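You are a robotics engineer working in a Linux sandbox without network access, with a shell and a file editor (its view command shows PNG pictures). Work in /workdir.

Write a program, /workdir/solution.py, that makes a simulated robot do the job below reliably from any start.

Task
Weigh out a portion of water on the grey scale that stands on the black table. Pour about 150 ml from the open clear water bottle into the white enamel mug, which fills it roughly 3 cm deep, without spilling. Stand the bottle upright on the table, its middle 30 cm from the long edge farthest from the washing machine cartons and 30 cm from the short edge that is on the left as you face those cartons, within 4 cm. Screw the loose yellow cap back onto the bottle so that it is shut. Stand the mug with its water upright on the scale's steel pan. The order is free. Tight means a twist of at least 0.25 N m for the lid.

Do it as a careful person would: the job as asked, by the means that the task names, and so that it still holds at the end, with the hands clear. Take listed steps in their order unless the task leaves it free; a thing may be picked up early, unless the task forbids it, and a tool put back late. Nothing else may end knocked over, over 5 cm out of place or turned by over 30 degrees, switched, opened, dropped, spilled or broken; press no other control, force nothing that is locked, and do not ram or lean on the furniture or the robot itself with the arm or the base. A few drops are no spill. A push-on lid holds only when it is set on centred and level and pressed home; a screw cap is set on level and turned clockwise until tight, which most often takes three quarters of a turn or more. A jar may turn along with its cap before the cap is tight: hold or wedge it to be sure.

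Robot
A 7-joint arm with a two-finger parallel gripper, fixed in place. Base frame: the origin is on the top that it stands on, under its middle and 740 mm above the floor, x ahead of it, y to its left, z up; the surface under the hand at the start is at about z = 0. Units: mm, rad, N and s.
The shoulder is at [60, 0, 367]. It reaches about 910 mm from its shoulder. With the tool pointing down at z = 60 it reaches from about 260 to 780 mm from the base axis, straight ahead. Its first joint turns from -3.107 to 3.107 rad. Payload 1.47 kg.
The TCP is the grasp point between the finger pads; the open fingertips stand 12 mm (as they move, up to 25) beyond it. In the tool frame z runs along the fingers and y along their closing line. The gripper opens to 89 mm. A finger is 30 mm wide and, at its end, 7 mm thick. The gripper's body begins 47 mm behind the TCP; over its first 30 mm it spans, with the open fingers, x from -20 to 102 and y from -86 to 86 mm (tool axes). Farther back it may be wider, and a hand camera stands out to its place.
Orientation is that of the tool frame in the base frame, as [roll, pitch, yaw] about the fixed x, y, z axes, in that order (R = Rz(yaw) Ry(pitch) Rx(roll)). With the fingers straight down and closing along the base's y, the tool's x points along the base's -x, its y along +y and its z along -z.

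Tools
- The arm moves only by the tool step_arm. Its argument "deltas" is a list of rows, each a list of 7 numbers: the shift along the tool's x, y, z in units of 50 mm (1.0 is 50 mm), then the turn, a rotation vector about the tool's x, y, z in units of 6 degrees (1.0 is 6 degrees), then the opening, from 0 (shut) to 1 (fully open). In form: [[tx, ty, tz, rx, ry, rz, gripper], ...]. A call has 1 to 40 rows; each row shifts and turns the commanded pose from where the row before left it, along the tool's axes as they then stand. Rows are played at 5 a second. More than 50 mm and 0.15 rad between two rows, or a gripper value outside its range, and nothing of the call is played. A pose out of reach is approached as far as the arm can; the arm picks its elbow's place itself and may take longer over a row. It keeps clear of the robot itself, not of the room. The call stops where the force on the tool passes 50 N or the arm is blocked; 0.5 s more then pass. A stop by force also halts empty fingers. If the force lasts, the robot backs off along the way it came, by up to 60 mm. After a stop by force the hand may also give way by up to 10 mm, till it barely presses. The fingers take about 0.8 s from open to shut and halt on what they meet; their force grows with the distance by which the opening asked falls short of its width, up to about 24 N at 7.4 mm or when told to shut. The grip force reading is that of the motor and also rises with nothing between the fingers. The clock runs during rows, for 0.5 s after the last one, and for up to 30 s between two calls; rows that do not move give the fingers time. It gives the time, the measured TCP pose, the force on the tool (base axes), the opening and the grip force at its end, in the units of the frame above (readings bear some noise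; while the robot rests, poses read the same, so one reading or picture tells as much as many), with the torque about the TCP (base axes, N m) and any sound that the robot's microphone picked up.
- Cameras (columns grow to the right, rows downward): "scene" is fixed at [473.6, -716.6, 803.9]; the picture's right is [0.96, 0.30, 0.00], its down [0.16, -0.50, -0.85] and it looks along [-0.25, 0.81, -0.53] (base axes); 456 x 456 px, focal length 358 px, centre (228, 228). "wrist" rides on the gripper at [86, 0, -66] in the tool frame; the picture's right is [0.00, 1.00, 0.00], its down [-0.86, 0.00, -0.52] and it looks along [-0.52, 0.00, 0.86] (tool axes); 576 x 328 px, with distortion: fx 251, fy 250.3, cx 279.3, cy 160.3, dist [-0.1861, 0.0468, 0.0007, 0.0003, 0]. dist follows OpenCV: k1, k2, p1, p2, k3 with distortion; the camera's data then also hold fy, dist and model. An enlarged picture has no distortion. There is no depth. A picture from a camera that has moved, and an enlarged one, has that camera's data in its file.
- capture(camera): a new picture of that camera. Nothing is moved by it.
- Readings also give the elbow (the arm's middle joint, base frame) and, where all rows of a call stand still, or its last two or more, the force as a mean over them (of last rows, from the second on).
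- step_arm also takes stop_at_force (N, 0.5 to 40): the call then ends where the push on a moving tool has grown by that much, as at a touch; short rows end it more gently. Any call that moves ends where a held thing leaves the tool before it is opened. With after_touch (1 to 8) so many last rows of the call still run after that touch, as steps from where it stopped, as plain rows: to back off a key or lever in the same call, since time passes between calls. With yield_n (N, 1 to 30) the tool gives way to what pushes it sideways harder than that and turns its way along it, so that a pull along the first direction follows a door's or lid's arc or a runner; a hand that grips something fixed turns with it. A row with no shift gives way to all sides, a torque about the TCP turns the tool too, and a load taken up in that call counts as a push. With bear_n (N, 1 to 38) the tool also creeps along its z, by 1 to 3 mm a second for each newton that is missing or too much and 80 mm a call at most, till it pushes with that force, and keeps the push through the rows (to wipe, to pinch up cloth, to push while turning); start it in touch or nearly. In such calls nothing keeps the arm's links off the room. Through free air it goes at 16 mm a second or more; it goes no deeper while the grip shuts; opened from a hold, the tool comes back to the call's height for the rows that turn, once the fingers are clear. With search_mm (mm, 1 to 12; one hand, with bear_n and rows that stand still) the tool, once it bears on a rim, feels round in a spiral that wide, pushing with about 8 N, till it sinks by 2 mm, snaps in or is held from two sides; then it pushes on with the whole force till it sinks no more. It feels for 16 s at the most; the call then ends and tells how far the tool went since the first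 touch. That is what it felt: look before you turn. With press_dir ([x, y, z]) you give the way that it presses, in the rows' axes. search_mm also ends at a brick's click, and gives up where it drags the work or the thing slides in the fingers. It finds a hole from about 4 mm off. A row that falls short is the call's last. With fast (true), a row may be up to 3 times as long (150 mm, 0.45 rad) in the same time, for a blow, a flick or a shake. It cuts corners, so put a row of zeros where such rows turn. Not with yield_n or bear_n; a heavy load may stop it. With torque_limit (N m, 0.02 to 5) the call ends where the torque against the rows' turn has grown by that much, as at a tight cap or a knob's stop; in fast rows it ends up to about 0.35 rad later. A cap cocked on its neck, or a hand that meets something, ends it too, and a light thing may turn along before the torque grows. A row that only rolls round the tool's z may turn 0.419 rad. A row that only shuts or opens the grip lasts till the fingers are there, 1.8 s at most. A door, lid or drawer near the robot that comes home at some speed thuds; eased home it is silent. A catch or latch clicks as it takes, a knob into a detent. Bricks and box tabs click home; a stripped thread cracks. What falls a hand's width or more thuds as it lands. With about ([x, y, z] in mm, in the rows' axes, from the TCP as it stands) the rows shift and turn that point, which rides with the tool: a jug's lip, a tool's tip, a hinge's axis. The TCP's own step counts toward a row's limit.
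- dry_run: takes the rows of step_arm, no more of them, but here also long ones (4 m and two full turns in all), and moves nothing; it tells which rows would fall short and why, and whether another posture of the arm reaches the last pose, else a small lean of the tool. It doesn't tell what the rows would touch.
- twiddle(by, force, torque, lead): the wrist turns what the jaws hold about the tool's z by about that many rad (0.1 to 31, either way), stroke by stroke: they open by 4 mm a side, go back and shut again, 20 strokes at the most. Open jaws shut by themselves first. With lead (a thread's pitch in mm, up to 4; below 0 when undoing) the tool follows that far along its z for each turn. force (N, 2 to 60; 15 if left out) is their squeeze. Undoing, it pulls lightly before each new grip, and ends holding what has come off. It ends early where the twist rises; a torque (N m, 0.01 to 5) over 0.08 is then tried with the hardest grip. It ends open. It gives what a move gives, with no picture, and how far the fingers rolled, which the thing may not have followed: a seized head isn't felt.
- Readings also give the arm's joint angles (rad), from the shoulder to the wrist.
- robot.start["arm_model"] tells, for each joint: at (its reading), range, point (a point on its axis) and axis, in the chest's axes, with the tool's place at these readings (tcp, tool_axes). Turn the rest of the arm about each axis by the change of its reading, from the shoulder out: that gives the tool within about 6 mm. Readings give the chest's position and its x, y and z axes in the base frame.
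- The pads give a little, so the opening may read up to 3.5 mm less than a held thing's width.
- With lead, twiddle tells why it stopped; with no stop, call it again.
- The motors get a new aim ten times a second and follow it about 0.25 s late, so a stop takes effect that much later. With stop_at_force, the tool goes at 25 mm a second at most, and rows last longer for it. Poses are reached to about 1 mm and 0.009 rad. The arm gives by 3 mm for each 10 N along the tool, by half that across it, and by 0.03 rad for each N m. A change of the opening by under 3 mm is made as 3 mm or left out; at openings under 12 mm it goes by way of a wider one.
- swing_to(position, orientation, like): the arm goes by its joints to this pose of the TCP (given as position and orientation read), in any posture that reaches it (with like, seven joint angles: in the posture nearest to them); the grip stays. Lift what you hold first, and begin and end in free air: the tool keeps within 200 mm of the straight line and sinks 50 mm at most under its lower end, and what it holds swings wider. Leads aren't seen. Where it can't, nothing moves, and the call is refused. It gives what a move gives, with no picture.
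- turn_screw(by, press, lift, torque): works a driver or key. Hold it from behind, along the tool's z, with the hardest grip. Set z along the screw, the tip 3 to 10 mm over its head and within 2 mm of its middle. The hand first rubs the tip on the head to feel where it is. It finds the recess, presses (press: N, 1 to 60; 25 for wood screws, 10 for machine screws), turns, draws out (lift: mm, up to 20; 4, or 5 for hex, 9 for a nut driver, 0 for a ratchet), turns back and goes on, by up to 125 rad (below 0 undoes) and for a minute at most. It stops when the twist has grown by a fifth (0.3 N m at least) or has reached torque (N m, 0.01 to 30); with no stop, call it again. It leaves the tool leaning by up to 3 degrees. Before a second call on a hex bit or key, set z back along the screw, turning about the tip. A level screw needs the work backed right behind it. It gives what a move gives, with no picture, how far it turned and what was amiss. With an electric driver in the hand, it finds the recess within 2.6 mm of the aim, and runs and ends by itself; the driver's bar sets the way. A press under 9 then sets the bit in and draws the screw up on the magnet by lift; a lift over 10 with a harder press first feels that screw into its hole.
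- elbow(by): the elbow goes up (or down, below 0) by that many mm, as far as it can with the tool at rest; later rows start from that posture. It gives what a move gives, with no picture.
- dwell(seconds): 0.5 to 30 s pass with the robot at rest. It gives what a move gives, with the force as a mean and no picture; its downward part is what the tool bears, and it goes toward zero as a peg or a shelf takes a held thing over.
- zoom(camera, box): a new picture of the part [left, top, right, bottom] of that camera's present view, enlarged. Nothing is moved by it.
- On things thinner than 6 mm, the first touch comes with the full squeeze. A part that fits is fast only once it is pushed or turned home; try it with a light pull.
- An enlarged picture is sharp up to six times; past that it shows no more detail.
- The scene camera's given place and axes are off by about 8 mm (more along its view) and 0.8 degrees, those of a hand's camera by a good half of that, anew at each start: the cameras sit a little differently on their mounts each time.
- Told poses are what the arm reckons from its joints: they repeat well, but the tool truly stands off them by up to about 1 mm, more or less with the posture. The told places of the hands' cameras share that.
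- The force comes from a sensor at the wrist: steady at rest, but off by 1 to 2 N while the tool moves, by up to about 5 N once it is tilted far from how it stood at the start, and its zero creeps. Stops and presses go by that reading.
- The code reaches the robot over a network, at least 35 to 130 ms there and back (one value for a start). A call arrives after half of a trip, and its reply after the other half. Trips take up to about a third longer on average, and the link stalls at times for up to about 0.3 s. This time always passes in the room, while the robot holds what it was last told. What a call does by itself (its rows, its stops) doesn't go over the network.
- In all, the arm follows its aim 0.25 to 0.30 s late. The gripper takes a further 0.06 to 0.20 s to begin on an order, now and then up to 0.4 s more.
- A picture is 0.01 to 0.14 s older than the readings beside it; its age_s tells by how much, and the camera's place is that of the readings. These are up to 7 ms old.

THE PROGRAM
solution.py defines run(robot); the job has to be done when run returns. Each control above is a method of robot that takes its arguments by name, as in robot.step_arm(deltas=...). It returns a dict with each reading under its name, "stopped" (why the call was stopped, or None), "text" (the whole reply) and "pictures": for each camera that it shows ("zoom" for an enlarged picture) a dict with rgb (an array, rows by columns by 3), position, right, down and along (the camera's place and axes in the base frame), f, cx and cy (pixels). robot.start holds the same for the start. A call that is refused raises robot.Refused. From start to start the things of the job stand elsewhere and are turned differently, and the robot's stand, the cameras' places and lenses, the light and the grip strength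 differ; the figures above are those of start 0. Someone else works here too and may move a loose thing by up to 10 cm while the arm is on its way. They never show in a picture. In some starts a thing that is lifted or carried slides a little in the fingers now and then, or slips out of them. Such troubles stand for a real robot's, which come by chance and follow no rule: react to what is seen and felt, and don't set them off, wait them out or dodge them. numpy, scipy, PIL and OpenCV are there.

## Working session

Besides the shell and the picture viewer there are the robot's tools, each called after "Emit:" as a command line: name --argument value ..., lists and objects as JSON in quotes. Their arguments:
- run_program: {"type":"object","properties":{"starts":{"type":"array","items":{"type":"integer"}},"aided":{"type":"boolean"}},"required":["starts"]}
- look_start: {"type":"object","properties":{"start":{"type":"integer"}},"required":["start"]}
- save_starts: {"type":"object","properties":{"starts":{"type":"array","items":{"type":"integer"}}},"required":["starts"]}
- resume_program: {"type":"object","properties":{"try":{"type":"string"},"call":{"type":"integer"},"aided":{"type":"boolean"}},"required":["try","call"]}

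Start 0 reads:
clock: 0.0
position: [460.5, -48.5, 391.1]
orientation: [-3.141, 0.0, -3.142]
contact_force: [0.0, 0.0, 0.0]
wrist_torque: [0.0, 0.0, 0.0]
gripper_width: 88.8
grasp_force: 0.0
joint angles: [-1.63, -0.838, 1.075, 2.065, 0.714, 1.566, 2.396]
elbow: [117.8, 198.1, 581.0]
chest position: [-0.1, 0.1, 367.0]
chest axes: [[1.0, -0.0004, 0.0], [0.0004, 1.0, 0.0], [0.0, 0.0, 1.0]]
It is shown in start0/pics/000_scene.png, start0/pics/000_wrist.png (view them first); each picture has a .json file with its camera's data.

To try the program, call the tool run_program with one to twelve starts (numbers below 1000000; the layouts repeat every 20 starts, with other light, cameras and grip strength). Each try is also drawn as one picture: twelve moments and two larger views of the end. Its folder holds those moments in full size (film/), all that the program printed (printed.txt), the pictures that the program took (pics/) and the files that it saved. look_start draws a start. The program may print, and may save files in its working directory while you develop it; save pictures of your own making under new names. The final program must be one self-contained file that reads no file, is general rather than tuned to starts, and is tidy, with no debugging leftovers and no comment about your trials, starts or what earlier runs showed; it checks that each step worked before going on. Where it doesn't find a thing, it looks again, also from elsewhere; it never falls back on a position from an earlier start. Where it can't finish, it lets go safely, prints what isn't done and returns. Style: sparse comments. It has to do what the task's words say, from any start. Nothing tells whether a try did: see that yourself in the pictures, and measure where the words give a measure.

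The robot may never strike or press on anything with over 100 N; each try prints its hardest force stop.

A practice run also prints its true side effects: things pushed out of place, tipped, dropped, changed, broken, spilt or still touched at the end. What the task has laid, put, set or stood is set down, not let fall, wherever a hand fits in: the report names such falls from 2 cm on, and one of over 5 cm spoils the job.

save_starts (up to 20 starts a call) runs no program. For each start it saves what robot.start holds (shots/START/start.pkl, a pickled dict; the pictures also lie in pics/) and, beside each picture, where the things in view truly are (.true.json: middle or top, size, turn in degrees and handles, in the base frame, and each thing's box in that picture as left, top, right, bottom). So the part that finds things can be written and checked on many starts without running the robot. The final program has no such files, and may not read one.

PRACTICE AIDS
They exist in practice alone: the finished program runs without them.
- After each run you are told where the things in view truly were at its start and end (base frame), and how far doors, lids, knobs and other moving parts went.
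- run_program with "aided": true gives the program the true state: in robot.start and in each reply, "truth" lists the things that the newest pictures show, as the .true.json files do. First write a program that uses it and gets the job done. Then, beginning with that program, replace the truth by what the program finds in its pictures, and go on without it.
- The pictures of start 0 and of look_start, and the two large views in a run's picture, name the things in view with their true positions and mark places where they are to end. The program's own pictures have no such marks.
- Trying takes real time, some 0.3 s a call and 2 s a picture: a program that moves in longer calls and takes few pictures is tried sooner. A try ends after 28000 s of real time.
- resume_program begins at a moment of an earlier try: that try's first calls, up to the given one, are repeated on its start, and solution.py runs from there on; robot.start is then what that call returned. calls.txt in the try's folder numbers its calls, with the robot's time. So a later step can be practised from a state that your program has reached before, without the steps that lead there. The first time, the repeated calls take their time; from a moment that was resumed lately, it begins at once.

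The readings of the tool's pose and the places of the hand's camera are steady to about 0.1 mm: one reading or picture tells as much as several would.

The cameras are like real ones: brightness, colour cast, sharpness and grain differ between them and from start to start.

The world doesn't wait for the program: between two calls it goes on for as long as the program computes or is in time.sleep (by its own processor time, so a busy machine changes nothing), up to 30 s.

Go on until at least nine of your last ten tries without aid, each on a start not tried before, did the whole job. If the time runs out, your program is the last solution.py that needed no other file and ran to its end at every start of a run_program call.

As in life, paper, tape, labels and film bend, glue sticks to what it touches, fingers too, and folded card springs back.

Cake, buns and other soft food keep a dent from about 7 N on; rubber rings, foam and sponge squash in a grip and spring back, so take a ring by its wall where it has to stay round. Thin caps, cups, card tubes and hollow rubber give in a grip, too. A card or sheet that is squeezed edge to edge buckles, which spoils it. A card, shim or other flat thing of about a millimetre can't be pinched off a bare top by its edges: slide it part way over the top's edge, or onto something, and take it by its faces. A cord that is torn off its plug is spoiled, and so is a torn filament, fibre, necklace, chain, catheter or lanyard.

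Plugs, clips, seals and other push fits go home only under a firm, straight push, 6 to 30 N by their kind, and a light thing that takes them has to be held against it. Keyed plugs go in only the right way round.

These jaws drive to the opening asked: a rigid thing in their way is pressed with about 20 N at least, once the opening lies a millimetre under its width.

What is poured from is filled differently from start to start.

```bash
cd /workdir; ls -laR . | head -50; cat start0/pics/*.json; nproc; free -g; python3 -c "import cv2, scipy, numpy; print(cv2.__version__, scipy.__version__, numpy.__version__)"; python3 --version
```

```text
.:
total 16
drwxr-xr-x  4 agent agent 4096 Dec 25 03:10 .
drwxr-xr-x 22 root  root  4096 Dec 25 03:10 ..
drwxr-xr-x  2 agent agent 4096 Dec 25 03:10 pics
drwxr-xr-x  3 agent agent 4096 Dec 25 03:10 start0

./pics:
total 8
drwxr-xr-x 2 agent agent 4096 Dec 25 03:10 .
drwxr-xr-x 4 agent agent 4096 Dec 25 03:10 ..

./start0:
total 12
drwxr-xr-x 3 agent agent 4096 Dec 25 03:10 .
drwxr-xr-x 4 agent agent 4096 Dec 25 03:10 ..
drwxr-xr-x 2 agent agent 4096 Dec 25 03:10 pics

./start0/pics:
total 600
drwxr-xr-x 2 agent agent   4096 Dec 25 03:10 .
drwxr-xr-x 3 agent agent   4096 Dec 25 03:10 ..
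-rw-r--r-- 1 agent agent    195 Jan  1  1970 000_scene.json
-rw-r--r-- 1 agent agent 327520 Jan  1  1970 000_scene.png
-rw-r--r-- 1 agent agent    270 Jan  1  1970 000_wrist.json
-rw-r--r-- 1 agent agent 267812 Jan  1  1970 000_wrist.png
{"position": [473.6, -716.6, 803.9], "right": [0.9553, 0.2957, 0.0], "down": [0.1559, -0.5038, -0.8496], "along": [-0.2512, 0.8117, -0.5274], "f": 357.7, "cx": 228.0, "cy": 228.0, "age_s": 0.043}{"position": [373.8, -48.5, 457.1], "right": [0.0004, 1.0, -0.0009], "down": [0.8562, 0.0002, 0.5167], "along": [0.5167, -0.001, -0.8562], "f": 251.0, "cx": 279.3, "cy": 160.3, "fy": 250.3, "dist": [-0.1861, 0.0468, 0.0007, 0.0003, 0], "model": "radial", "age_s": 0.028}2
               total        used        free      shared  buff/cache   available
Mem:               3           0           3           0           0           3
Swap:              0           0           0
4.12.0 1.16.1 2.3.5
Python 3.13.15
```

View /workdir/start0/pics/000_scene.png

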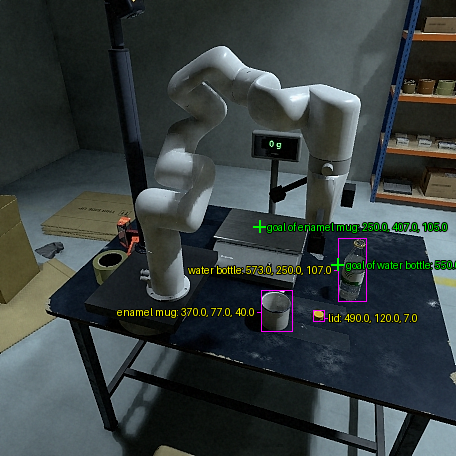

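View /workdir/start0/pics/000_wrist.png

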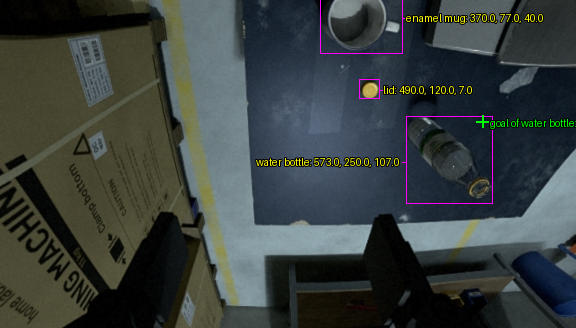

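Emit:
save_starts --starts '[0,1,2,3,4,5,6,7,8,9,10,11,12,13,14,15,16,17,18,19]'

```text
shots/0: start.pkl, pics/000_scene.true.json, pics/000_wrist.true.json
shots/1: start.pkl, pics/000_scene.true.json, pics/000_wrist.true.json
shots/2: start.pkl, pics/000_scene.true.json, pics/000_wrist.true.json
shots/3: start.pkl, pics/000_scene.true.json, pics/000_wrist.true.json
shots/4: start.pkl, pics/000_scene.true.json, pics/000_wrist.true.json
shots/5: start.pkl, pics/000_scene.true.json, pics/000_wrist.true.json
shots/6: start.pkl, pics/000_scene.true.json, pics/000_wrist.true.json
shots/7: start.pkl, pics/000_scene.true.json, pics/000_wrist.true.json
shots/8: start.pkl, pics/000_scene.true.json, pics/000_wrist.true.json
shots/9: start.pkl, pics/000_scene.true.json, pics/000_wrist.true.json
shots/10: start.pkl, pics/000_scene.true.json, pics/000_wrist.true.json
shots/11: start.pkl, pics/000_scene.true.json, pics/000_wrist.true.json
shots/12: start.pkl, pics/000_scene.true.json, pics/000_wrist.true.json
shots/13: start.pkl, pics/000_scene.true.json, pics/000_wrist.true.json
shots/14: start.pkl, pics/000_scene.true.json, pics/000_wrist.true.json
shots/15: start.pkl, pics/000_scene.true.json, pics/000_wrist.true.json
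shots/16: start.pkl, pics/000_scene.true.json, pics/000_wrist.true.json
shots/17: start.pkl, pics/000_scene.true.json, pics/000_wrist.true.json
shots/18: start.pkl, pics/000_scene.true.json, pics/000_wrist.true.json
shots/19: start.pkl, pics/000_scene.true.json, pics/000_wrist.true.json
```

Emit:
look_start --start 1

```text
clock: 0.0
position: [459.2, -58.7, 371.8]
orientation: [-3.142, 0.0, 3.142]
contact_force: [0.0, 0.0, 0.0]
wrist_torque: [0.0, 0.0, 0.0]
gripper_width: 88.8
grasp_force: 0.1
joint angles: [-1.658, -0.859, 1.103, 2.11, 0.744, 1.527, 2.358]
elbow: [125.0, 200.9, 576.0]
chest position: [0.1, 0.0, 366.9]
chest axes: [[1.0, -0.0004, 0.0], [0.0004, 1.0, 0.0], [0.0, 0.0, 1.0]]
pictures: runs/002_start1/pics/000_scene.png, runs/002_start1/pics/000_wrist.png
```

```bash
cd /workdir; ls -R shots/0 runs; cat shots/0/pics/*.true.json; python3 -c "
import pickle
d=pickle.load(open('shots/0/start.pkl','rb'))
for k,v in d.items():
    if k=='pictures':
        for c,p in v.items(): print(c,{a:(b if a!='rgb' else b.shape) for a,b in p.items()})
    else: print(k,v)
"
```

```text
runs:
002_start1

runs/002_start1:
pics

runs/002_start1/pics:
000_scene.json
000_scene.png
000_wrist.json
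000_wrist.png

shots/0:
pics
start.pkl

shots/0/pics:
000_scene.json
000_scene.png
000_scene.true.json
000_wrist.json
000_wrist.png
000_wrist.true.json
{"time_s": 0.0, "things": [{"name": "water bottle", "centre": [573.0, 250.0, 107.0], "size": [64.0, 64.0, 213.0], "yaw": -31.0, "tilt": 0, "foot_top_z": [0.0, 213.0], "box": [338, 238, 366, 301]}, {"name": "enamel mug", "centre": [370.0, 77.0, 40.0], "size": [118.0, 86.0, 80.0], "yaw": 83.0, "tilt": 0, "foot_top_z": [0.0, 80.0], "handles": [[376.0, 133.0, 51.0]], "box": [261, 290, 292, 331]}, {"name": "shop scale pan", "top": [250.0, 407.0, 105.0], "size": [296.0, 220.0], "yaw": 0.0}, {"name": "lid", "centre": [490.0, 120.0, 7.0], "size": [32.0, 32.0, 13.0], "yaw": 180.0, "tilt": 0, "foot_top_z": [0.0, 13.0], "box": [313, 310, 324, 321]}]}{"time_s": 0.0, "things": [{"name": "water bottle", "centre": [573.0, 250.0, 107.0], "size": [64.0, 64.0, 213.0], "yaw": -31.0, "tilt": 0, "foot_top_z": [0.0, 213.0], "box": [406, 116, 492, 203]}, {"name": "enamel mug", "centre": [370.0, 77.0, 40.0], "size": [118.0, 86.0, 80.0], "yaw": 83.0, "tilt": 0, "foot_top_z": [0.0, 80.0], "handles": [[376.0, 133.0, 51.0]], "box": [320, -16, 402, 53]}, {"name": "shop scale pan", "top": [250.0, 407.0, 105.0], "size": [296.0, 220.0], "yaw": 0.0}, {"name": "lid", "centre": [490.0, 120.0, 7.0], "size": [32.0, 32.0, 13.0], "yaw": 180.0, "tilt": 0, "foot_top_z": [0.0, 13.0], "box": [359, 79, 379, 98]}]}stopped None
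text clock: 0.0
position: [460.5, -48.5, 391.1]
orientation: [-3.141, 0.0, -3.142]
contact_force: [0.0, 0.0, 0.0]
wrist_torque: [0.0, 0.0, 0.0]
gripper_width: 88.8
grasp_force: 0.0
joint angles: [-1.63, -0.838, 1.075, 2.065, 0.714, 1.566, 2.396]
elbow: [117.8, 198.1, 581.0]
chest position: [-0.1, 0.1, 367.0]
chest axes: [[1.0, -0.0004, 0.0], [0.0004, 1.0, 0.0], [0.0, 0.0, 1.0]]
clock 0.0
position [460.5, -48.5, 391.1]
orientation [-3.141, 0.0, -3.142]
contact_force [0.0, 0.0, 0.0]
wrist_torque [0.0, 0.0, 0.0]
gripper_width 88.8
grasp_force 0.0
joint angles [-1.63, -0.838, 1.075, 2.065, 0.714, 1.566, 2.396]
elbow [117.8, 198.1, 581.0]
chest position [-0.1, 0.1, 367.0]
chest axes [[1.0, -0.0004, 0.0], [0.0004, 1.0, 0.0], [0.0, 0.0, 1.0]]
scene {'position': array([ 473.6, -716.6,  803.9]), 'right': array([0.9553, 0.2957, 0.    ]), 'down': array([ 0.1559, -0.5038, -0.8496]), 'along': array([-0.2512,  0.8117, -0.5274]), 'f': 357.7, 'cx': 228.0, 'cy': 228.0, 'age_s': 0.043, 'rgb': (456, 456, 3)}
wrist {'position': array([373.8, -48.5, 457.1]), 'right': array([ 4.e-04,  1.e+00, -9.e-04]), 'down': array([8.562e-01, 2.000e-04, 5.167e-01]), 'along': array([ 0.5167, -0.001 , -0.8562]), 'f': 251.0, 'cx': 279.3, 'cy': 160.3, 'fy': 250.3, 'dist': array([-0.1861,  0.0468,  0.0007,  0.0003,  0.    ]), 'model': 'radial', 'age_s': 0.028, 'rgb': (328, 576, 3)}
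arm_model {'at': [-1.63014, -0.83846, 1.07547, 2.0649, 0.71314, 1.56556, 2.39721], 'range': [[-3.05433, 3.05433], [-2.02458, 2.05949], [-3.05433, 3.05433], [-0.05236, 3.15905], [-3.05433, 3.05433], [-1.65806, 3.10669], [-3.05433, 3.05433]], 'point': [[60.0, 0.0, 0.0], [60.0, 0.0, 0.0], [72.9, 217.5, 195.9], [118.1, 198.1, 214.5], [404.6, 3.2, 271.1], [404.6, 3.2, 271.1], [460.5, -48.2, 174.0]], 'axis': [[0.0, 0.0, 1.0], [0.9982, -0.0594, 0.0], [0.0441, 0.7423, 0.6686], [0.5094, 0.559, -0.6543], [0.7357, -0.6773, -0.0059], [0.6773, 0.7357, -0.0002], [-0.0006, 0.0004, -1.0]], 'slides': [False, False, False, False, False, False, False], 'tcp': [460.4, -48.2, 24.2], 'tool_axes': [[-1.0, -0.0004, 0.0006], [-0.0004, 1.0, 0.0004], [-0.0006, 0.0004, -1.0]]}
```

```bash
cd /workdir; mkdir -p dev; cat > dev/mont.py <<'E'
import pickle, numpy as np, cv2
S=[pickle.load(open(f'shots/{i}/start.pkl','rb')) for i in range(20)]
for name,n,cols in (('scene',12,4),('wrist',12,3)):
    ims=[s['pictures'][name]['rgb'].copy() for s in S]
    for i,im in enumerate(ims): cv2.putText(im,str(i),(5,20),0,0.7,(255,0,0),2)
    for k in range(0,20,n):
        sub=ims[k:k+n]
        while len(sub)%cols: sub.append(np.zeros_like(sub[0]))
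        M=np.vstack([np.hstack(sub[r:r+cols]) for r in range(0,len(sub),cols)])
        cv2.imwrite(f'dev/m_{name}_{k}.png',M[...,::-1])
E
python3 dev/mont.py; ls dev
```

```text
m_scene_0.png
m_scene_12.png
m_wrist_0.png
m_wrist_12.png
mont.py
```

View /workdir/dev/m_scene_0.png

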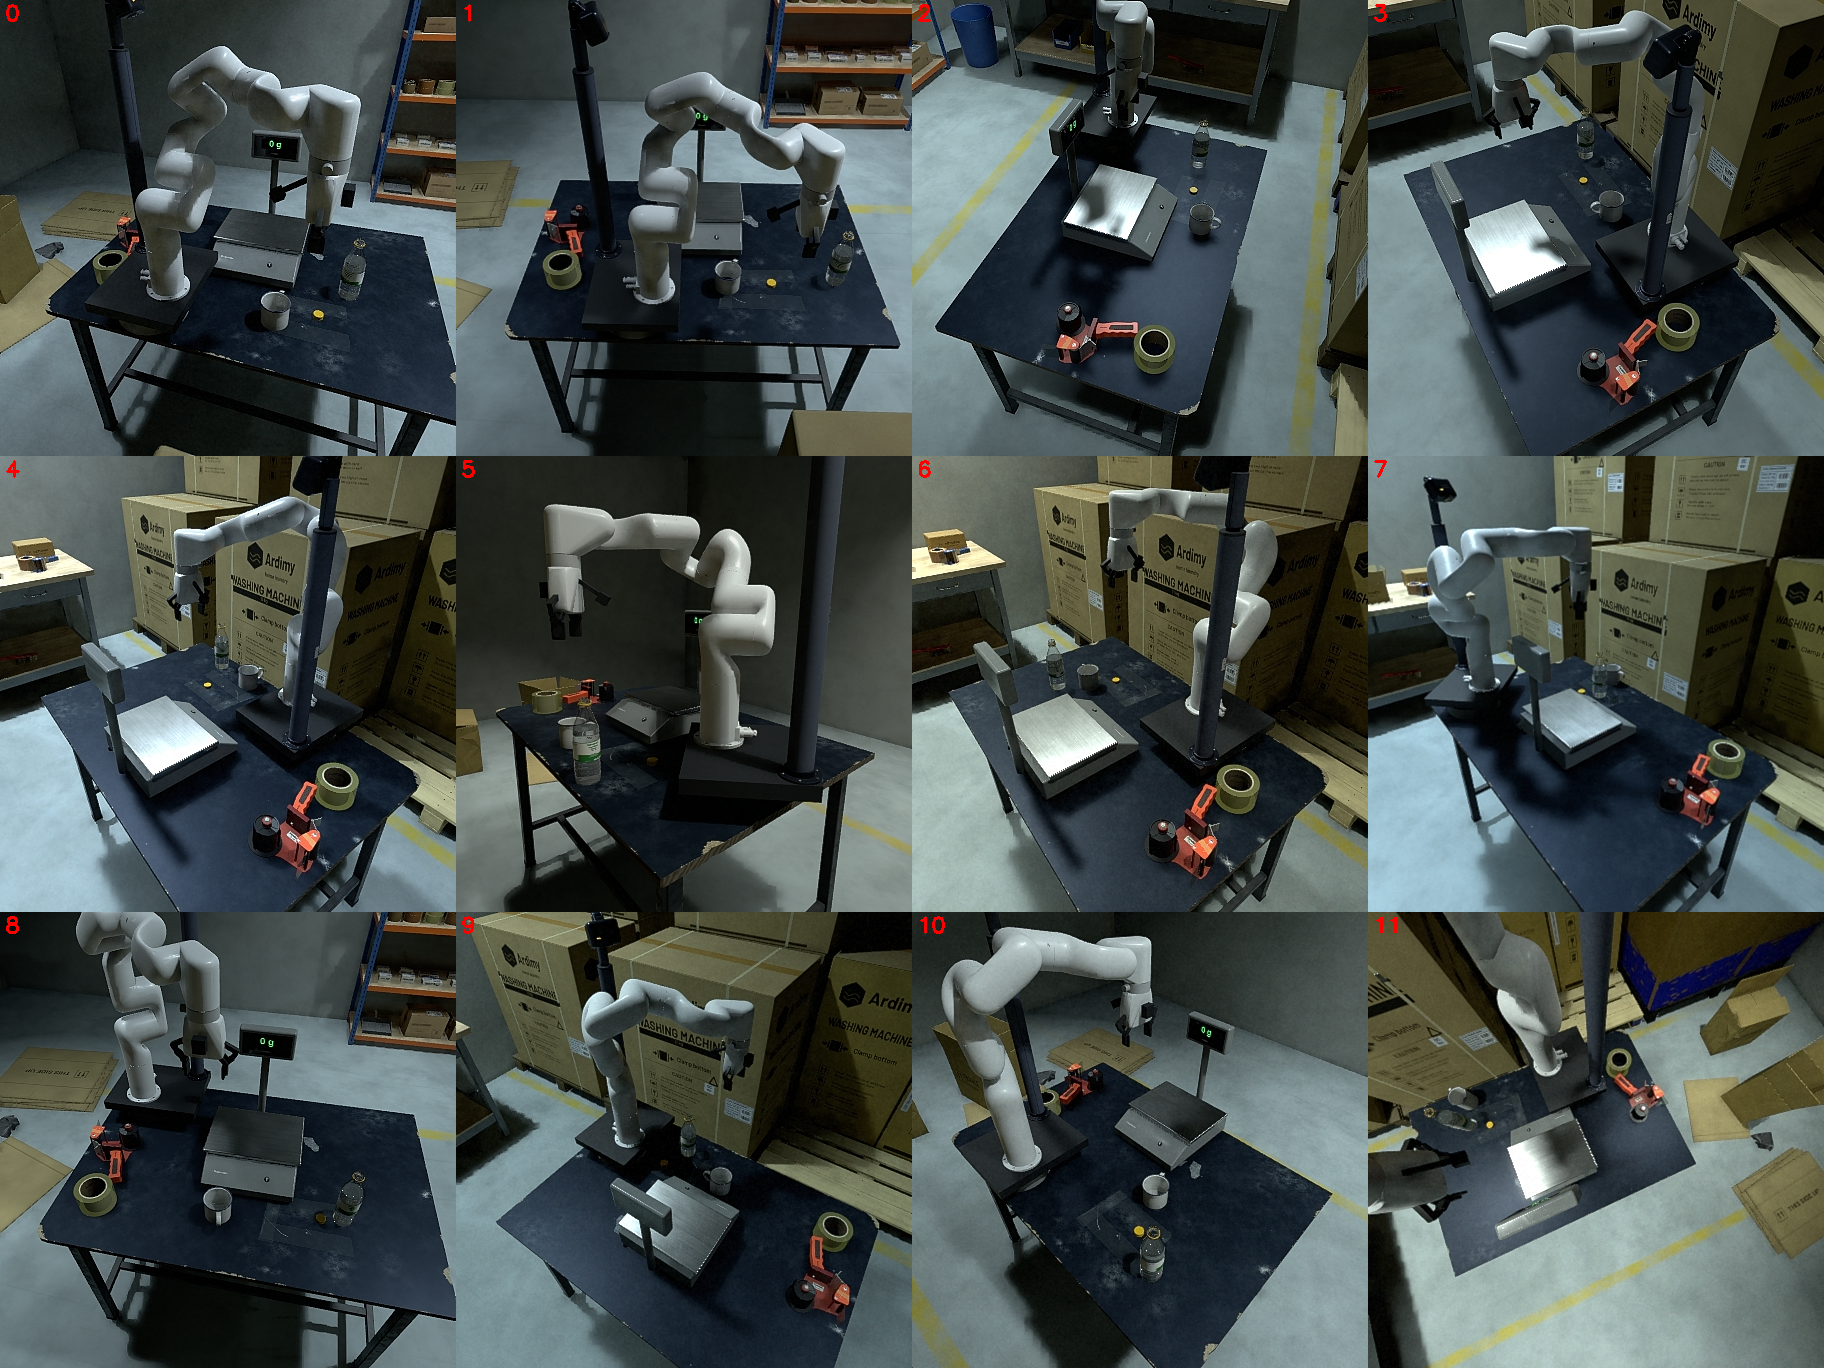

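View /workdir/dev/m_wrist_0.png

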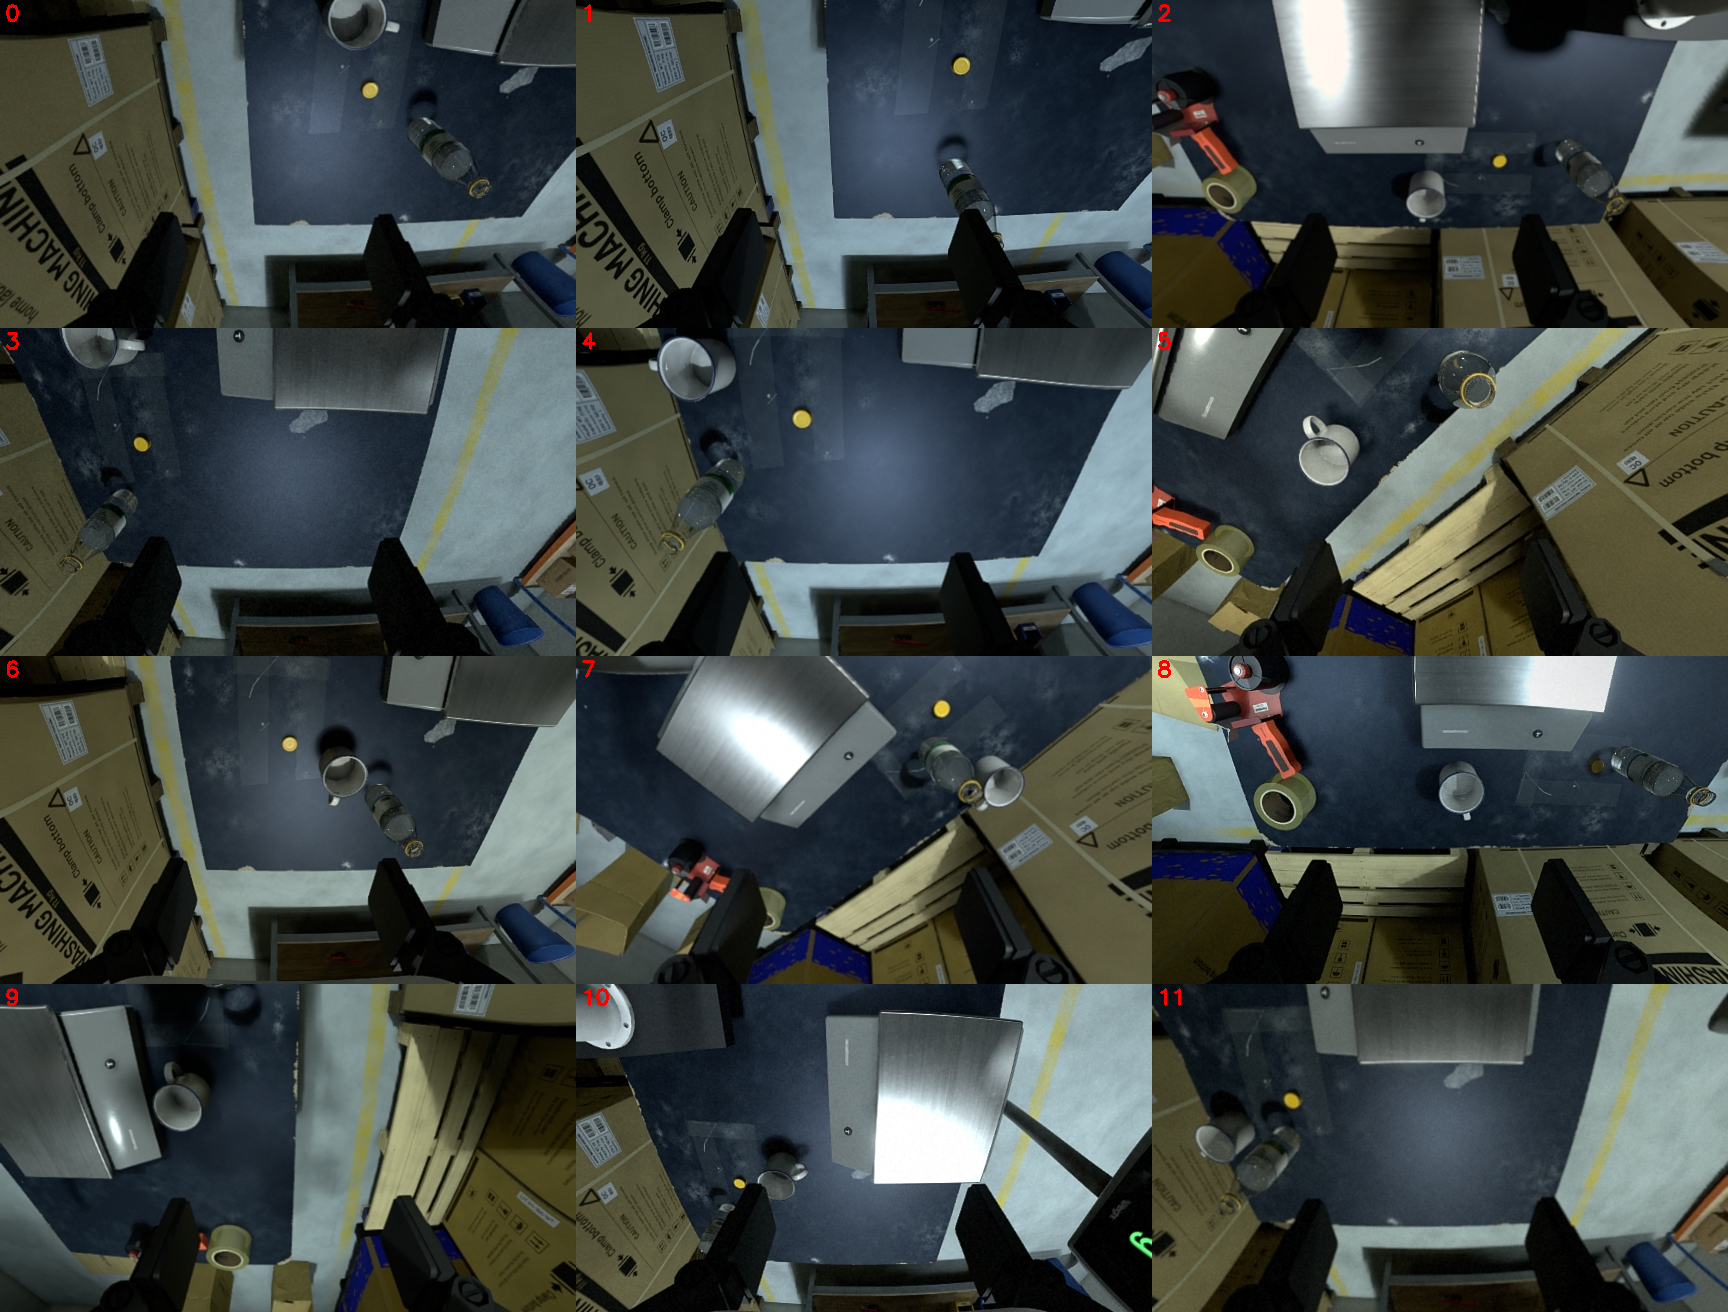

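```bash
cd /workdir; python3 -c "
import pickle,json
for i in range(20):
    d=pickle.load(open(f'shots/{i}/start.pkl','rb'))
    T={}
    for c in ('scene','wrist'):
        for t in json.load(open(f'shots/{i}/pics/000_{c}.true.json'))['things']: T[t['name']]=t
    print(i,d['position'],d['pictures']['scene']['position'],d['pictures']['scene']['f'],d['pictures']['wrist']['f'])
    for n,t in T.items(): print('    ',n,t.get('centre',t.get('top')),t['size'],t['yaw'],t.get('handles',''))
"
```

```text
0 [460.5, -48.5, 391.1] [ 473.6 -716.6  803.9] 357.7 251.0
     water bottle [573.0, 250.0, 107.0] [64.0, 64.0, 213.0] -31.0 
     enamel mug [370.0, 77.0, 40.0] [118.0, 86.0, 80.0] 83.0 [[376.0, 133.0, 51.0]]
     shop scale pan [250.0, 407.0, 105.0] [296.0, 220.0] 0.0 
     lid [490.0, 120.0, 7.0] [32.0, 32.0, 13.0] 180.0 
1 [459.2, -58.7, 371.8] [ 172.5 -924.9 1169.4] 462.5 251.0
     water bottle [659.0, 149.0, 107.0] [64.0, 64.0, 213.0] -25.0 
     enamel mug [299.0, 123.0, 40.0] [118.0, 86.0, 80.0] 64.0 [[324.0, 174.0, 51.0]]
     shop scale pan [200.0, 445.0, 105.0] [296.0, 220.0] 0.0 
     lid [440.0, 120.0, 7.0] [32.0, 32.0, 13.0] 180.0 
2 [223.9, -368.2, 431.4] [  655.2 -1538.1  1252.3] 470.1 251.0
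     water bottle [405.0, -42.0, 107.0] [64.0, 64.0, 213.0] 59.0 
     enamel mug [515.0, -381.0, 40.0] [118.0, 86.0, 80.0] -9.0 [[571.0, -391.0, 51.0]]
     shop scale pan [192.0, -450.0, 105.0] [296.0, 220.0] 90.0 
     shop scale [212.0, -450.0, 210.0] [320.0, 360.0, 420.0] 90.0 Traceback (most recent call last):
  File "<string>", line 9, in <module>
    for n,t in T.items(): print('    ',n,t.get('centre',t.get('top')),t['size'],t['yaw'],t.get('handles',''))
                                                                      ~^^^^^^^^
KeyError: 'size'
```

```bash
cd /workdir; python3 -c "
import pickle,json
for i in range(20):
    d=pickle.load(open(f'shots/{i}/start.pkl','rb'))
    T={}
    for c in ('scene','wrist'):
        for t in json.load(open(f'shots/{i}/pics/000_{c}.true.json'))['things']: T[t['name']]=t
    print(i,d['position'],d['pictures']['scene']['position'],d['pictures']['scene']['f'],d['joint angles'])
    for n,t in T.items(): print('    ',n,t.get('centre',t.get('top')),t.get('size'),t.get('yaw'),t.get('handles',''), t if 'size' not in t else '')
"
```

```text
0 [460.5, -48.5, 391.1] [ 473.6 -716.6  803.9] 357.7 [-1.63, -0.838, 1.075, 2.065, 0.714, 1.566, 2.396]
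     water bottle [573.0, 250.0, 107.0] [64.0, 64.0, 213.0] -31.0  
     enamel mug [370.0, 77.0, 40.0] [118.0, 86.0, 80.0] 83.0 [[376.0, 133.0, 51.0]] 
     shop scale pan [250.0, 407.0, 105.0] [296.0, 220.0] 0.0  
     lid [490.0, 120.0, 7.0] [32.0, 32.0, 13.0] 180.0  
1 [459.2, -58.7, 371.8] [ 172.5 -924.9 1169.4] 462.5 [-1.658, -0.859, 1.103, 2.11, 0.744, 1.527, 2.358]
     water bottle [659.0, 149.0, 107.0] [64.0, 64.0, 213.0] -25.0  
     enamel mug [299.0, 123.0, 40.0] [118.0, 86.0, 80.0] 64.0 [[324.0, 174.0, 51.0]] 
     shop scale pan [200.0, 445.0, 105.0] [296.0, 220.0] 0.0  
     lid [440.0, 120.0, 7.0] [32.0, 32.0, 13.0] 180.0  
2 [223.9, -368.2, 431.4] [  655.2 -1538.1  1252.3] 470.1 [-1.246, -0.257, 0.082, 2.007, 0.021, 1.391, 1.97]
     water bottle [405.0, -42.0, 107.0] [64.0, 64.0, 213.0] 59.0  
     enamel mug [515.0, -381.0, 40.0] [118.0, 86.0, 80.0] -9.0 [[571.0, -391.0, 51.0]] 
     shop scale pan [192.0, -450.0, 105.0] [296.0, 220.0] 90.0  
     shop scale [212.0, -450.0, 210.0] [320.0, 360.0, 420.0] 90.0  
     shop scale tare button [356.0, -390.0, 64.0] None None [[356.0, -390.0, 66.0]] {'name': 'shop scale tare button', 'centre': [356.0, -390.0, 64.0], 'handles': [[356.0, -390.0, 66.0]], 'moves': 'slides', 'axis': [-0.51, 0.0, -0.86], 'now': -0.0, 'shut_open': [0.0, 2.0], 'box': [263, 139, 272, 146]}
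3 [410.3, 341.7, 389.5] [-781.2  739.3 1305.3] 512.0 [0.646, 0.037, 0.129, 1.819, -0.005, 1.286, -2.365]
     water bottle [630.0, -14.0, 107.0] [64.0, 64.0, 213.0] -99.0  
     enamel mug [300.0, 79.0, 40.0] [118.0, 86.0, 80.0] 77.0 [[313.0, 135.0, 51.0]] 
     shop scale pan [250.0, 450.0, 105.0] [296.0, 220.0] 0.0  
     shop scale tare button [310.0, 286.0, 64.0] None None [[310.0, 286.0, 66.0]] {'name': 'shop scale tare button', 'centre': [310.0, 286.0, 64.0], 'handles': [[310.0, 286.0, 66.0]], 'moves': 'slides', 'axis': [0.0, 0.51, -0.86], 'now': -0.0, 'shut_open': [0.0, 2.0], 'box': [233, 1, 245, 15]}
     shop scale [250.0, 430.0, 210.0] [320.0, 360.0, 420.0] 0.0  
4 [415.2, 204.2, 359.5] [-662.3  878.9  868.3] 372.2 [1.058, -0.251, -0.489, 2.176, -0.126, 1.19, -2.512]
     water bottle [543.0, -36.0, 107.0] [64.0, 64.0, 213.0] -121.0  
     enamel mug [340.0, -38.0, 40.0] [118.0, 86.0, 80.0] -102.0 [[329.0, -93.0, 51.0]] 
     shop scale pan [200.0, 475.0, 105.0] [296.0, 220.0] 0.0  
     lid [440.0, 120.0, 7.0] [32.0, 32.0, 13.0] 180.0  
     shop scale [200.0, 455.0, 210.0] [320.0, 360.0, 420.0] 0.0  
5 [434.0, 13.3, 363.3] [ 73.6 833.8 429.2] 345.4 [1.41, -0.864, -1.016, 2.227, -0.705, 1.491, -2.473]
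     water bottle [383.0, 57.0, 107.0] [64.0, 64.0, 213.0] -128.0  
     enamel mug [497.0, -164.0, 40.0] [118.0, 86.0, 80.0] -162.0 [[443.0, -181.0, 51.0]] 
     shop scale pan [230.0, -406.0, 105.0] [296.0, 220.0] 135.0  
     lid [240.0, -56.0, 7.0] [32.0, 32.0, 13.0] -45.0  
     shop scale tare button [303.0, -248.0, 64.0] None None [[304.0, -248.0, 66.0]] {'name': 'shop scale tare button', 'centre': [303.0, -248.0, 64.0], 'handles': [[304.0, -248.0, 66.0]], 'moves': 'slides', 'axis': [-0.36, -0.36, -0.86], 'now': -0.0, 'shut_open': [0.0, 2.0], 'box': [83, -9, 100, 9]}
6 [443.9, 51.3, 441.9] [-602.4  783.6  879.4] 368.2 [1.473, -0.689, -0.941, 1.99, -0.539, 1.597, -2.499]
     water bottle [610.0, 278.0, 107.0] [64.0, 64.0, 213.0] 174.0  
     enamel mug [550.0, 171.0, 40.0] [118.0, 86.0, 80.0] -12.0 [[605.0, 159.0, 51.0]] 
     shop scale pan [250.0, 447.0, 105.0] [296.0, 220.0] 0.0  
     lid [490.0, 70.0, 7.0] [32.0, 32.0, 13.0] 180.0  
7 [478.2, -4.6, 438.2] [  650.9 -1218.8   812.5] 344.6 [1.47, -0.66, -1.075, 1.904, -0.569, 1.587, -2.651]
     water bottle [537.0, 149.0, 107.0] [64.0, 64.0, 213.0] -43.0  
     enamel mug [597.0, 276.0, 40.0] [118.0, 86.0, 80.0] -32.0 [[646.0, 246.0, 51.0]] 
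     shop scale pan [458.0, -178.0, 105.0] [296.0, 220.0] 135.0  
     shop scale tare button [531.0, -20.0, 64.0] None None [[532.0, -19.0, 66.0]] {'name': 'shop scale tare button', 'centre': [531.0, -20.0, 64.0], 'handles': [[532.0, -19.0, 66.0]], 'moves': 'slides', 'axis': [-0.36, -0.36, -0.86], 'now': -0.0, 'shut_open': [0.0, 2.0], 'box': [268, 95, 277, 104]}
     shop scale [472.0, -164.0, 210.0] [320.0, 360.0, 420.0] 135.0  
8 [347.5, 320.1, 443.7] [1138.6  521.7 1009.8] 383.0 [0.744, -0.164, 0.086, 1.883, 0.014, 1.422, -2.313]
     water bottle [411.0, 758.0, 107.0] [64.0, 64.0, 213.0] 104.0  
     enamel mug [485.0, 379.0, 40.0] [118.0, 86.0, 80.0] 15.0 [[540.0, 393.0, 51.0]] 
     shop scale pan [192.0, 450.0, 105.0] [296.0, 220.0] 90.0  
     shop scale [212.0, 450.0, 210.0] [320.0, 360.0, 420.0] 90.0  
     shop scale tare button [356.0, 510.0, 64.0] None None [[356.0, 510.0, 66.0]] {'name': 'shop scale tare button', 'centre': [356.0, 510.0, 64.0], 'handles': [[356.0, 510.0, 66.0]], 'moves': 'slides', 'axis': [-0.51, 0.0, -0.86], 'now': -0.0, 'shut_open': [0.0, 2.0], 'box': [380, 73, 391, 82]}
9 [400.7, 231.7, 394.0] [ 845.  -742.1 1165. ] 351.8 [0.848, -0.232, -0.225, 2.086, -0.054, 1.283, -2.498]
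     water bottle [258.0, 146.0, 107.0] [64.0, 64.0, 213.0] 47.0  
     enamel mug [457.0, 51.0, 40.0] [118.0, 86.0, 80.0] -173.0 [[401.0, 44.0, 51.0]] 
     shop scale pan [450.0, -224.0, 105.0] [296.0, 220.0] -180.0  
     shop scale tare button [390.0, -60.0, 64.0] None None [[390.0, -60.0, 66.0]] {'name': 'shop scale tare button', 'centre': [390.0, -60.0, 64.0], 'handles': [[390.0, -60.0, 66.0]], 'moves': 'slides', 'axis': [0.0, -0.51, -0.86], 'now': -0.0, 'shut_open': [0.0, 2.0], 'box': [104, 73, 116, 86]}
10 [168.6, 428.8, 425.5] [ 924.8 -316.8  977.2] 358.0 [1.166, -0.129, 0.147, 1.897, 0.019, 1.37, -1.834]
     water bottle [605.0, 54.0, 107.0] [64.0, 64.0, 213.0] 132.0  
     enamel mug [433.0, 261.0, 40.0] [118.0, 86.0, 80.0] 112.0 [[412.0, 314.0, 51.0]] 
     packing table [250.0, 295.0, 0.0] [1160.0, 770.0] -180.0  
     shop scale pan [250.0, 571.0, 105.0] [296.0, 220.0] 0.0  
     shop scale [250.0, 551.0, 210.0] [320.0, 360.0, 420.0] 0.0  
     shop scale tare button [310.0, 407.0, 64.0] None None [[310.0, 407.0, 66.0]] {'name': 'shop scale tare button', 'centre': [310.0, 407.0, 64.0], 'handles': [[310.0, 407.0, 66.0]], 'moves': 'slides', 'axis': [0.0, 0.51, -0.86], 'now': -0.0, 'shut_open': [0.0, 2.0], 'box': [268, 143, 276, 152]}
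11 [369.4, 385.6, 381.6] [ 49.3 498.6 756.7] 158.3 [0.773, 0.056, 0.127, 1.82, -0.007, 1.267, -2.239]
     water bottle [530.0, 80.0, 107.0] [64.0, 64.0, 213.0] -96.0  
     enamel mug [505.0, -48.0, 40.0] [118.0, 86.0, 80.0] -62.0 [[531.0, -99.0, 51.0]] 
     shop scale pan [200.0, 403.0, 105.0] [296.0, 220.0] 0.0  
     shop scale [200.0, 383.0, 210.0] [320.0, 360.0, 420.0] 0.0  
     shop scale tare button [260.0, 239.0, 64.0] None None [[260.0, 239.0, 66.0]] {'name': 'shop scale tare button', 'centre': [260.0, 239.0, 64.0], 'handles': [[260.0, 239.0, 66.0]], 'moves': 'slides', 'axis': [0.0, 0.51, -0.86], 'now': -0.0, 'shut_open': [0.0, 2.0], 'box': [167, 1, 179, 16]}
12 [461.9, -29.8, 353.5] [-617.3  530.8 1475.8] 546.7 [1.347, -0.745, -1.117, 2.168, -0.668, 1.401, -2.649]
     water bottle [731.0, 155.0, 107.0] [64.0, 64.0, 213.0] -85.0  
     enamel mug [408.0, 275.0, 40.0] [118.0, 86.0, 80.0] -11.0 [[464.0, 264.0, 51.0]] 
     packing table [250.0, 295.0, 0.0] [1160.0, 770.0] 180.0  
     shop scale pan [250.0, 599.0, 98.0] [296.0, 220.0] 0.0  
     lid [490.0, 120.0, 7.0] [32.0, 32.0, 13.0] 180.0  
13 [228.4, 404.8, 366.5] [1104.1  112.1 1207.8] 379.3 [1.021, -0.127, 0.148, 2.066, 0.021, 1.203, -1.981]
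     water bottle [361.0, 288.0, 107.0] [64.0, 64.0, 213.0] 33.0  
     enamel mug [658.0, 65.0, 40.0] [118.0, 86.0, 80.0] 133.0 [[619.0, 107.0, 51.0]] 
     shop scale pan [442.0, -194.0, 105.0] [296.0, 220.0] 135.0  
14 [250.5, 329.8, 343.9] [ 429.7 -647.3 1002.9] 353.0 [0.927, -0.311, 0.108, 2.306, 0.037, 1.145, -2.126]
     water bottle [701.0, 99.0, 107.0] [64.0, 64.0, 213.0] -38.0  
     enamel mug [585.0, 118.0, 40.0] [118.0, 86.0, 80.0] 76.0 [[599.0, 173.0, 51.0]] 
     packing table [250.0, 245.0, 0.0] [1160.0, 770.0] -180.0  
     shop scale pan [250.0, 415.0, 105.0] [296.0, 220.0] 0.0  
     shop scale [250.0, 395.0, 210.0] [320.0, 360.0, 420.0] 0.0  
     shop scale tare button [310.0, 251.0, 64.0] None None [[310.0, 251.0, 66.0]] {'name': 'shop scale tare button', 'centre': [310.0, 251.0, 64.0], 'handles': [[310.0, 251.0, 66.0]], 'moves': 'slides', 'axis': [0.0, 0.51, -0.86], 'now': -0.0, 'shut_open': [0.0, 2.0], 'box': [224, 121, 235, 132]}
15 [383.7, -75.2, 450.4] [1307.3 -625.8  964.9] 390.0 [-1.55, -0.901, 0.789, 2.098, 0.599, 1.737, 2.262]
     water bottle [556.0, 236.0, 107.0] [64.0, 64.0, 213.0] 74.0  
     enamel mug [642.0, 25.0, 40.0] [118.0, 86.0, 80.0] 46.0 [[681.0, 66.0, 51.0]] 
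     shop scale pan [384.0, -252.0, 105.0] [296.0, 220.0] 135.0  
     shop scale tare button [457.0, -94.0, 64.0] None None [[458.0, -94.0, 66.0]] {'name': 'shop scale tare button', 'centre': [457.0, -94.0, 64.0], 'handles': [[458.0, -94.0, 66.0]], 'moves': 'slides', 'axis': [-0.36, -0.36, -0.86], 'now': -0.0, 'shut_open': [0.0, 2.0], 'box': [265, 105, 274, 114]}
     shop scale [398.0, -238.0, 210.0] [320.0, 360.0, 420.0] 135.0  
16 [445.2, 54.3, 393.1] [-114.7  830.  1335.9] 570.2 [1.487, -0.735, -1.002, 2.121, -0.602, 1.491, -2.457]
     water bottle [194.0, 240.0, 107.0] [64.0, 64.0, 213.0] -129.0  
     enamel mug [658.0, 2.0, 40.0] [118.0, 86.0, 80.0] 167.0 [[603.0, 15.0, 51.0]] 
     shop scale pan [447.0, -189.0, 105.0] [296.0, 220.0] 135.0  
     shop scale tare button [520.0, -31.0, 64.0] None None [[521.0, -31.0, 66.0]] {'name': 'shop scale tare button', 'centre': [520.0, -31.0, 64.0], 'handles': [[521.0, -31.0, 66.0]], 'moves': 'slides', 'axis': [-0.36, -0.36, -0.86], 'now': -0.0, 'shut_open': [0.0, 2.0], 'box': [227, 116, 238, 125]}
     shop scale [461.0, -175.0, 210.0] [320.0, 360.0, 420.0] 135.0  
     lid [452.0, 156.0, 7.0] [32.0, 32.0, 13.0] -45.0  
17 [390.7, -247.2, 399.6] [951.  979.4 873.5] 376.7 [-0.862, -0.229, 0.197, 2.068, 0.047, 1.297, 2.459]
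     water bottle [194.0, -295.0, 107.0] [64.0, 64.0, 213.0] -24.0  
     enamel mug [395.0, 258.0, 40.0] [118.0, 86.0, 80.0] 39.0 [[439.0, 294.0, 51.0]] 
     packing table [491.0, 74.0, 0.0] [1160.0, 770.0] 45.0  
     shop scale pan [625.0, -59.0, 105.0] [296.0, 220.0] -135.0  
     shop scale tare button [467.0, 14.0, 64.0] None None [[466.0, 14.0, 66.0]] {'name': 'shop scale tare button', 'centre': [467.0, 14.0, 64.0], 'handles': [[466.0, 14.0, 66.0]], 'moves': 'slides', 'axis': [0.36, -0.36, -0.86], 'now': -0.0, 'shut_open': [0.0, 2.0], 'box': [417, 117, 424, 127]}
     shop scale [611.0, -45.0, 210.0] [320.0, 360.0, 420.0] -135.0  
18 [387.0, 60.5, 452.2] [764.3 534.6 893.7] 331.0 [1.377, -0.808, -0.752, 2.107, -0.52, 1.674, -2.396]
     water bottle [284.0, 62.0, 107.0] [64.0, 64.0, 213.0] 48.0  
     enamel mug [518.0, -143.0, 40.0] [118.0, 86.0, 80.0] 50.0 [[554.0, -100.0, 51.0]] 
     shop scale pan [229.0, -407.0, 105.0] [296.0, 220.0] 135.0  
19 [458.8, -64.5, 357.0] [-115.7  943.7 1131.3] 354.1 [-1.703, -0.918, 1.126, 2.138, 0.801, 1.531, 2.302]
     water bottle [715.0, 109.0, 107.0] [64.0, 64.0, 213.0] -86.0  
     enamel mug [265.0, 196.0, 40.0] [118.0, 86.0, 80.0] -21.0 [[318.0, 176.0, 51.0]] 
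     packing table [250.0, 245.0, 0.0] [1160.0, 770.0] 180.0  
     shop scale pan [250.0, 546.0, 98.0] [296.0, 220.0] 0.0  
     lid [490.0, 70.0, 7.0] [32.0, 32.0, 13.0] 180.0  
```

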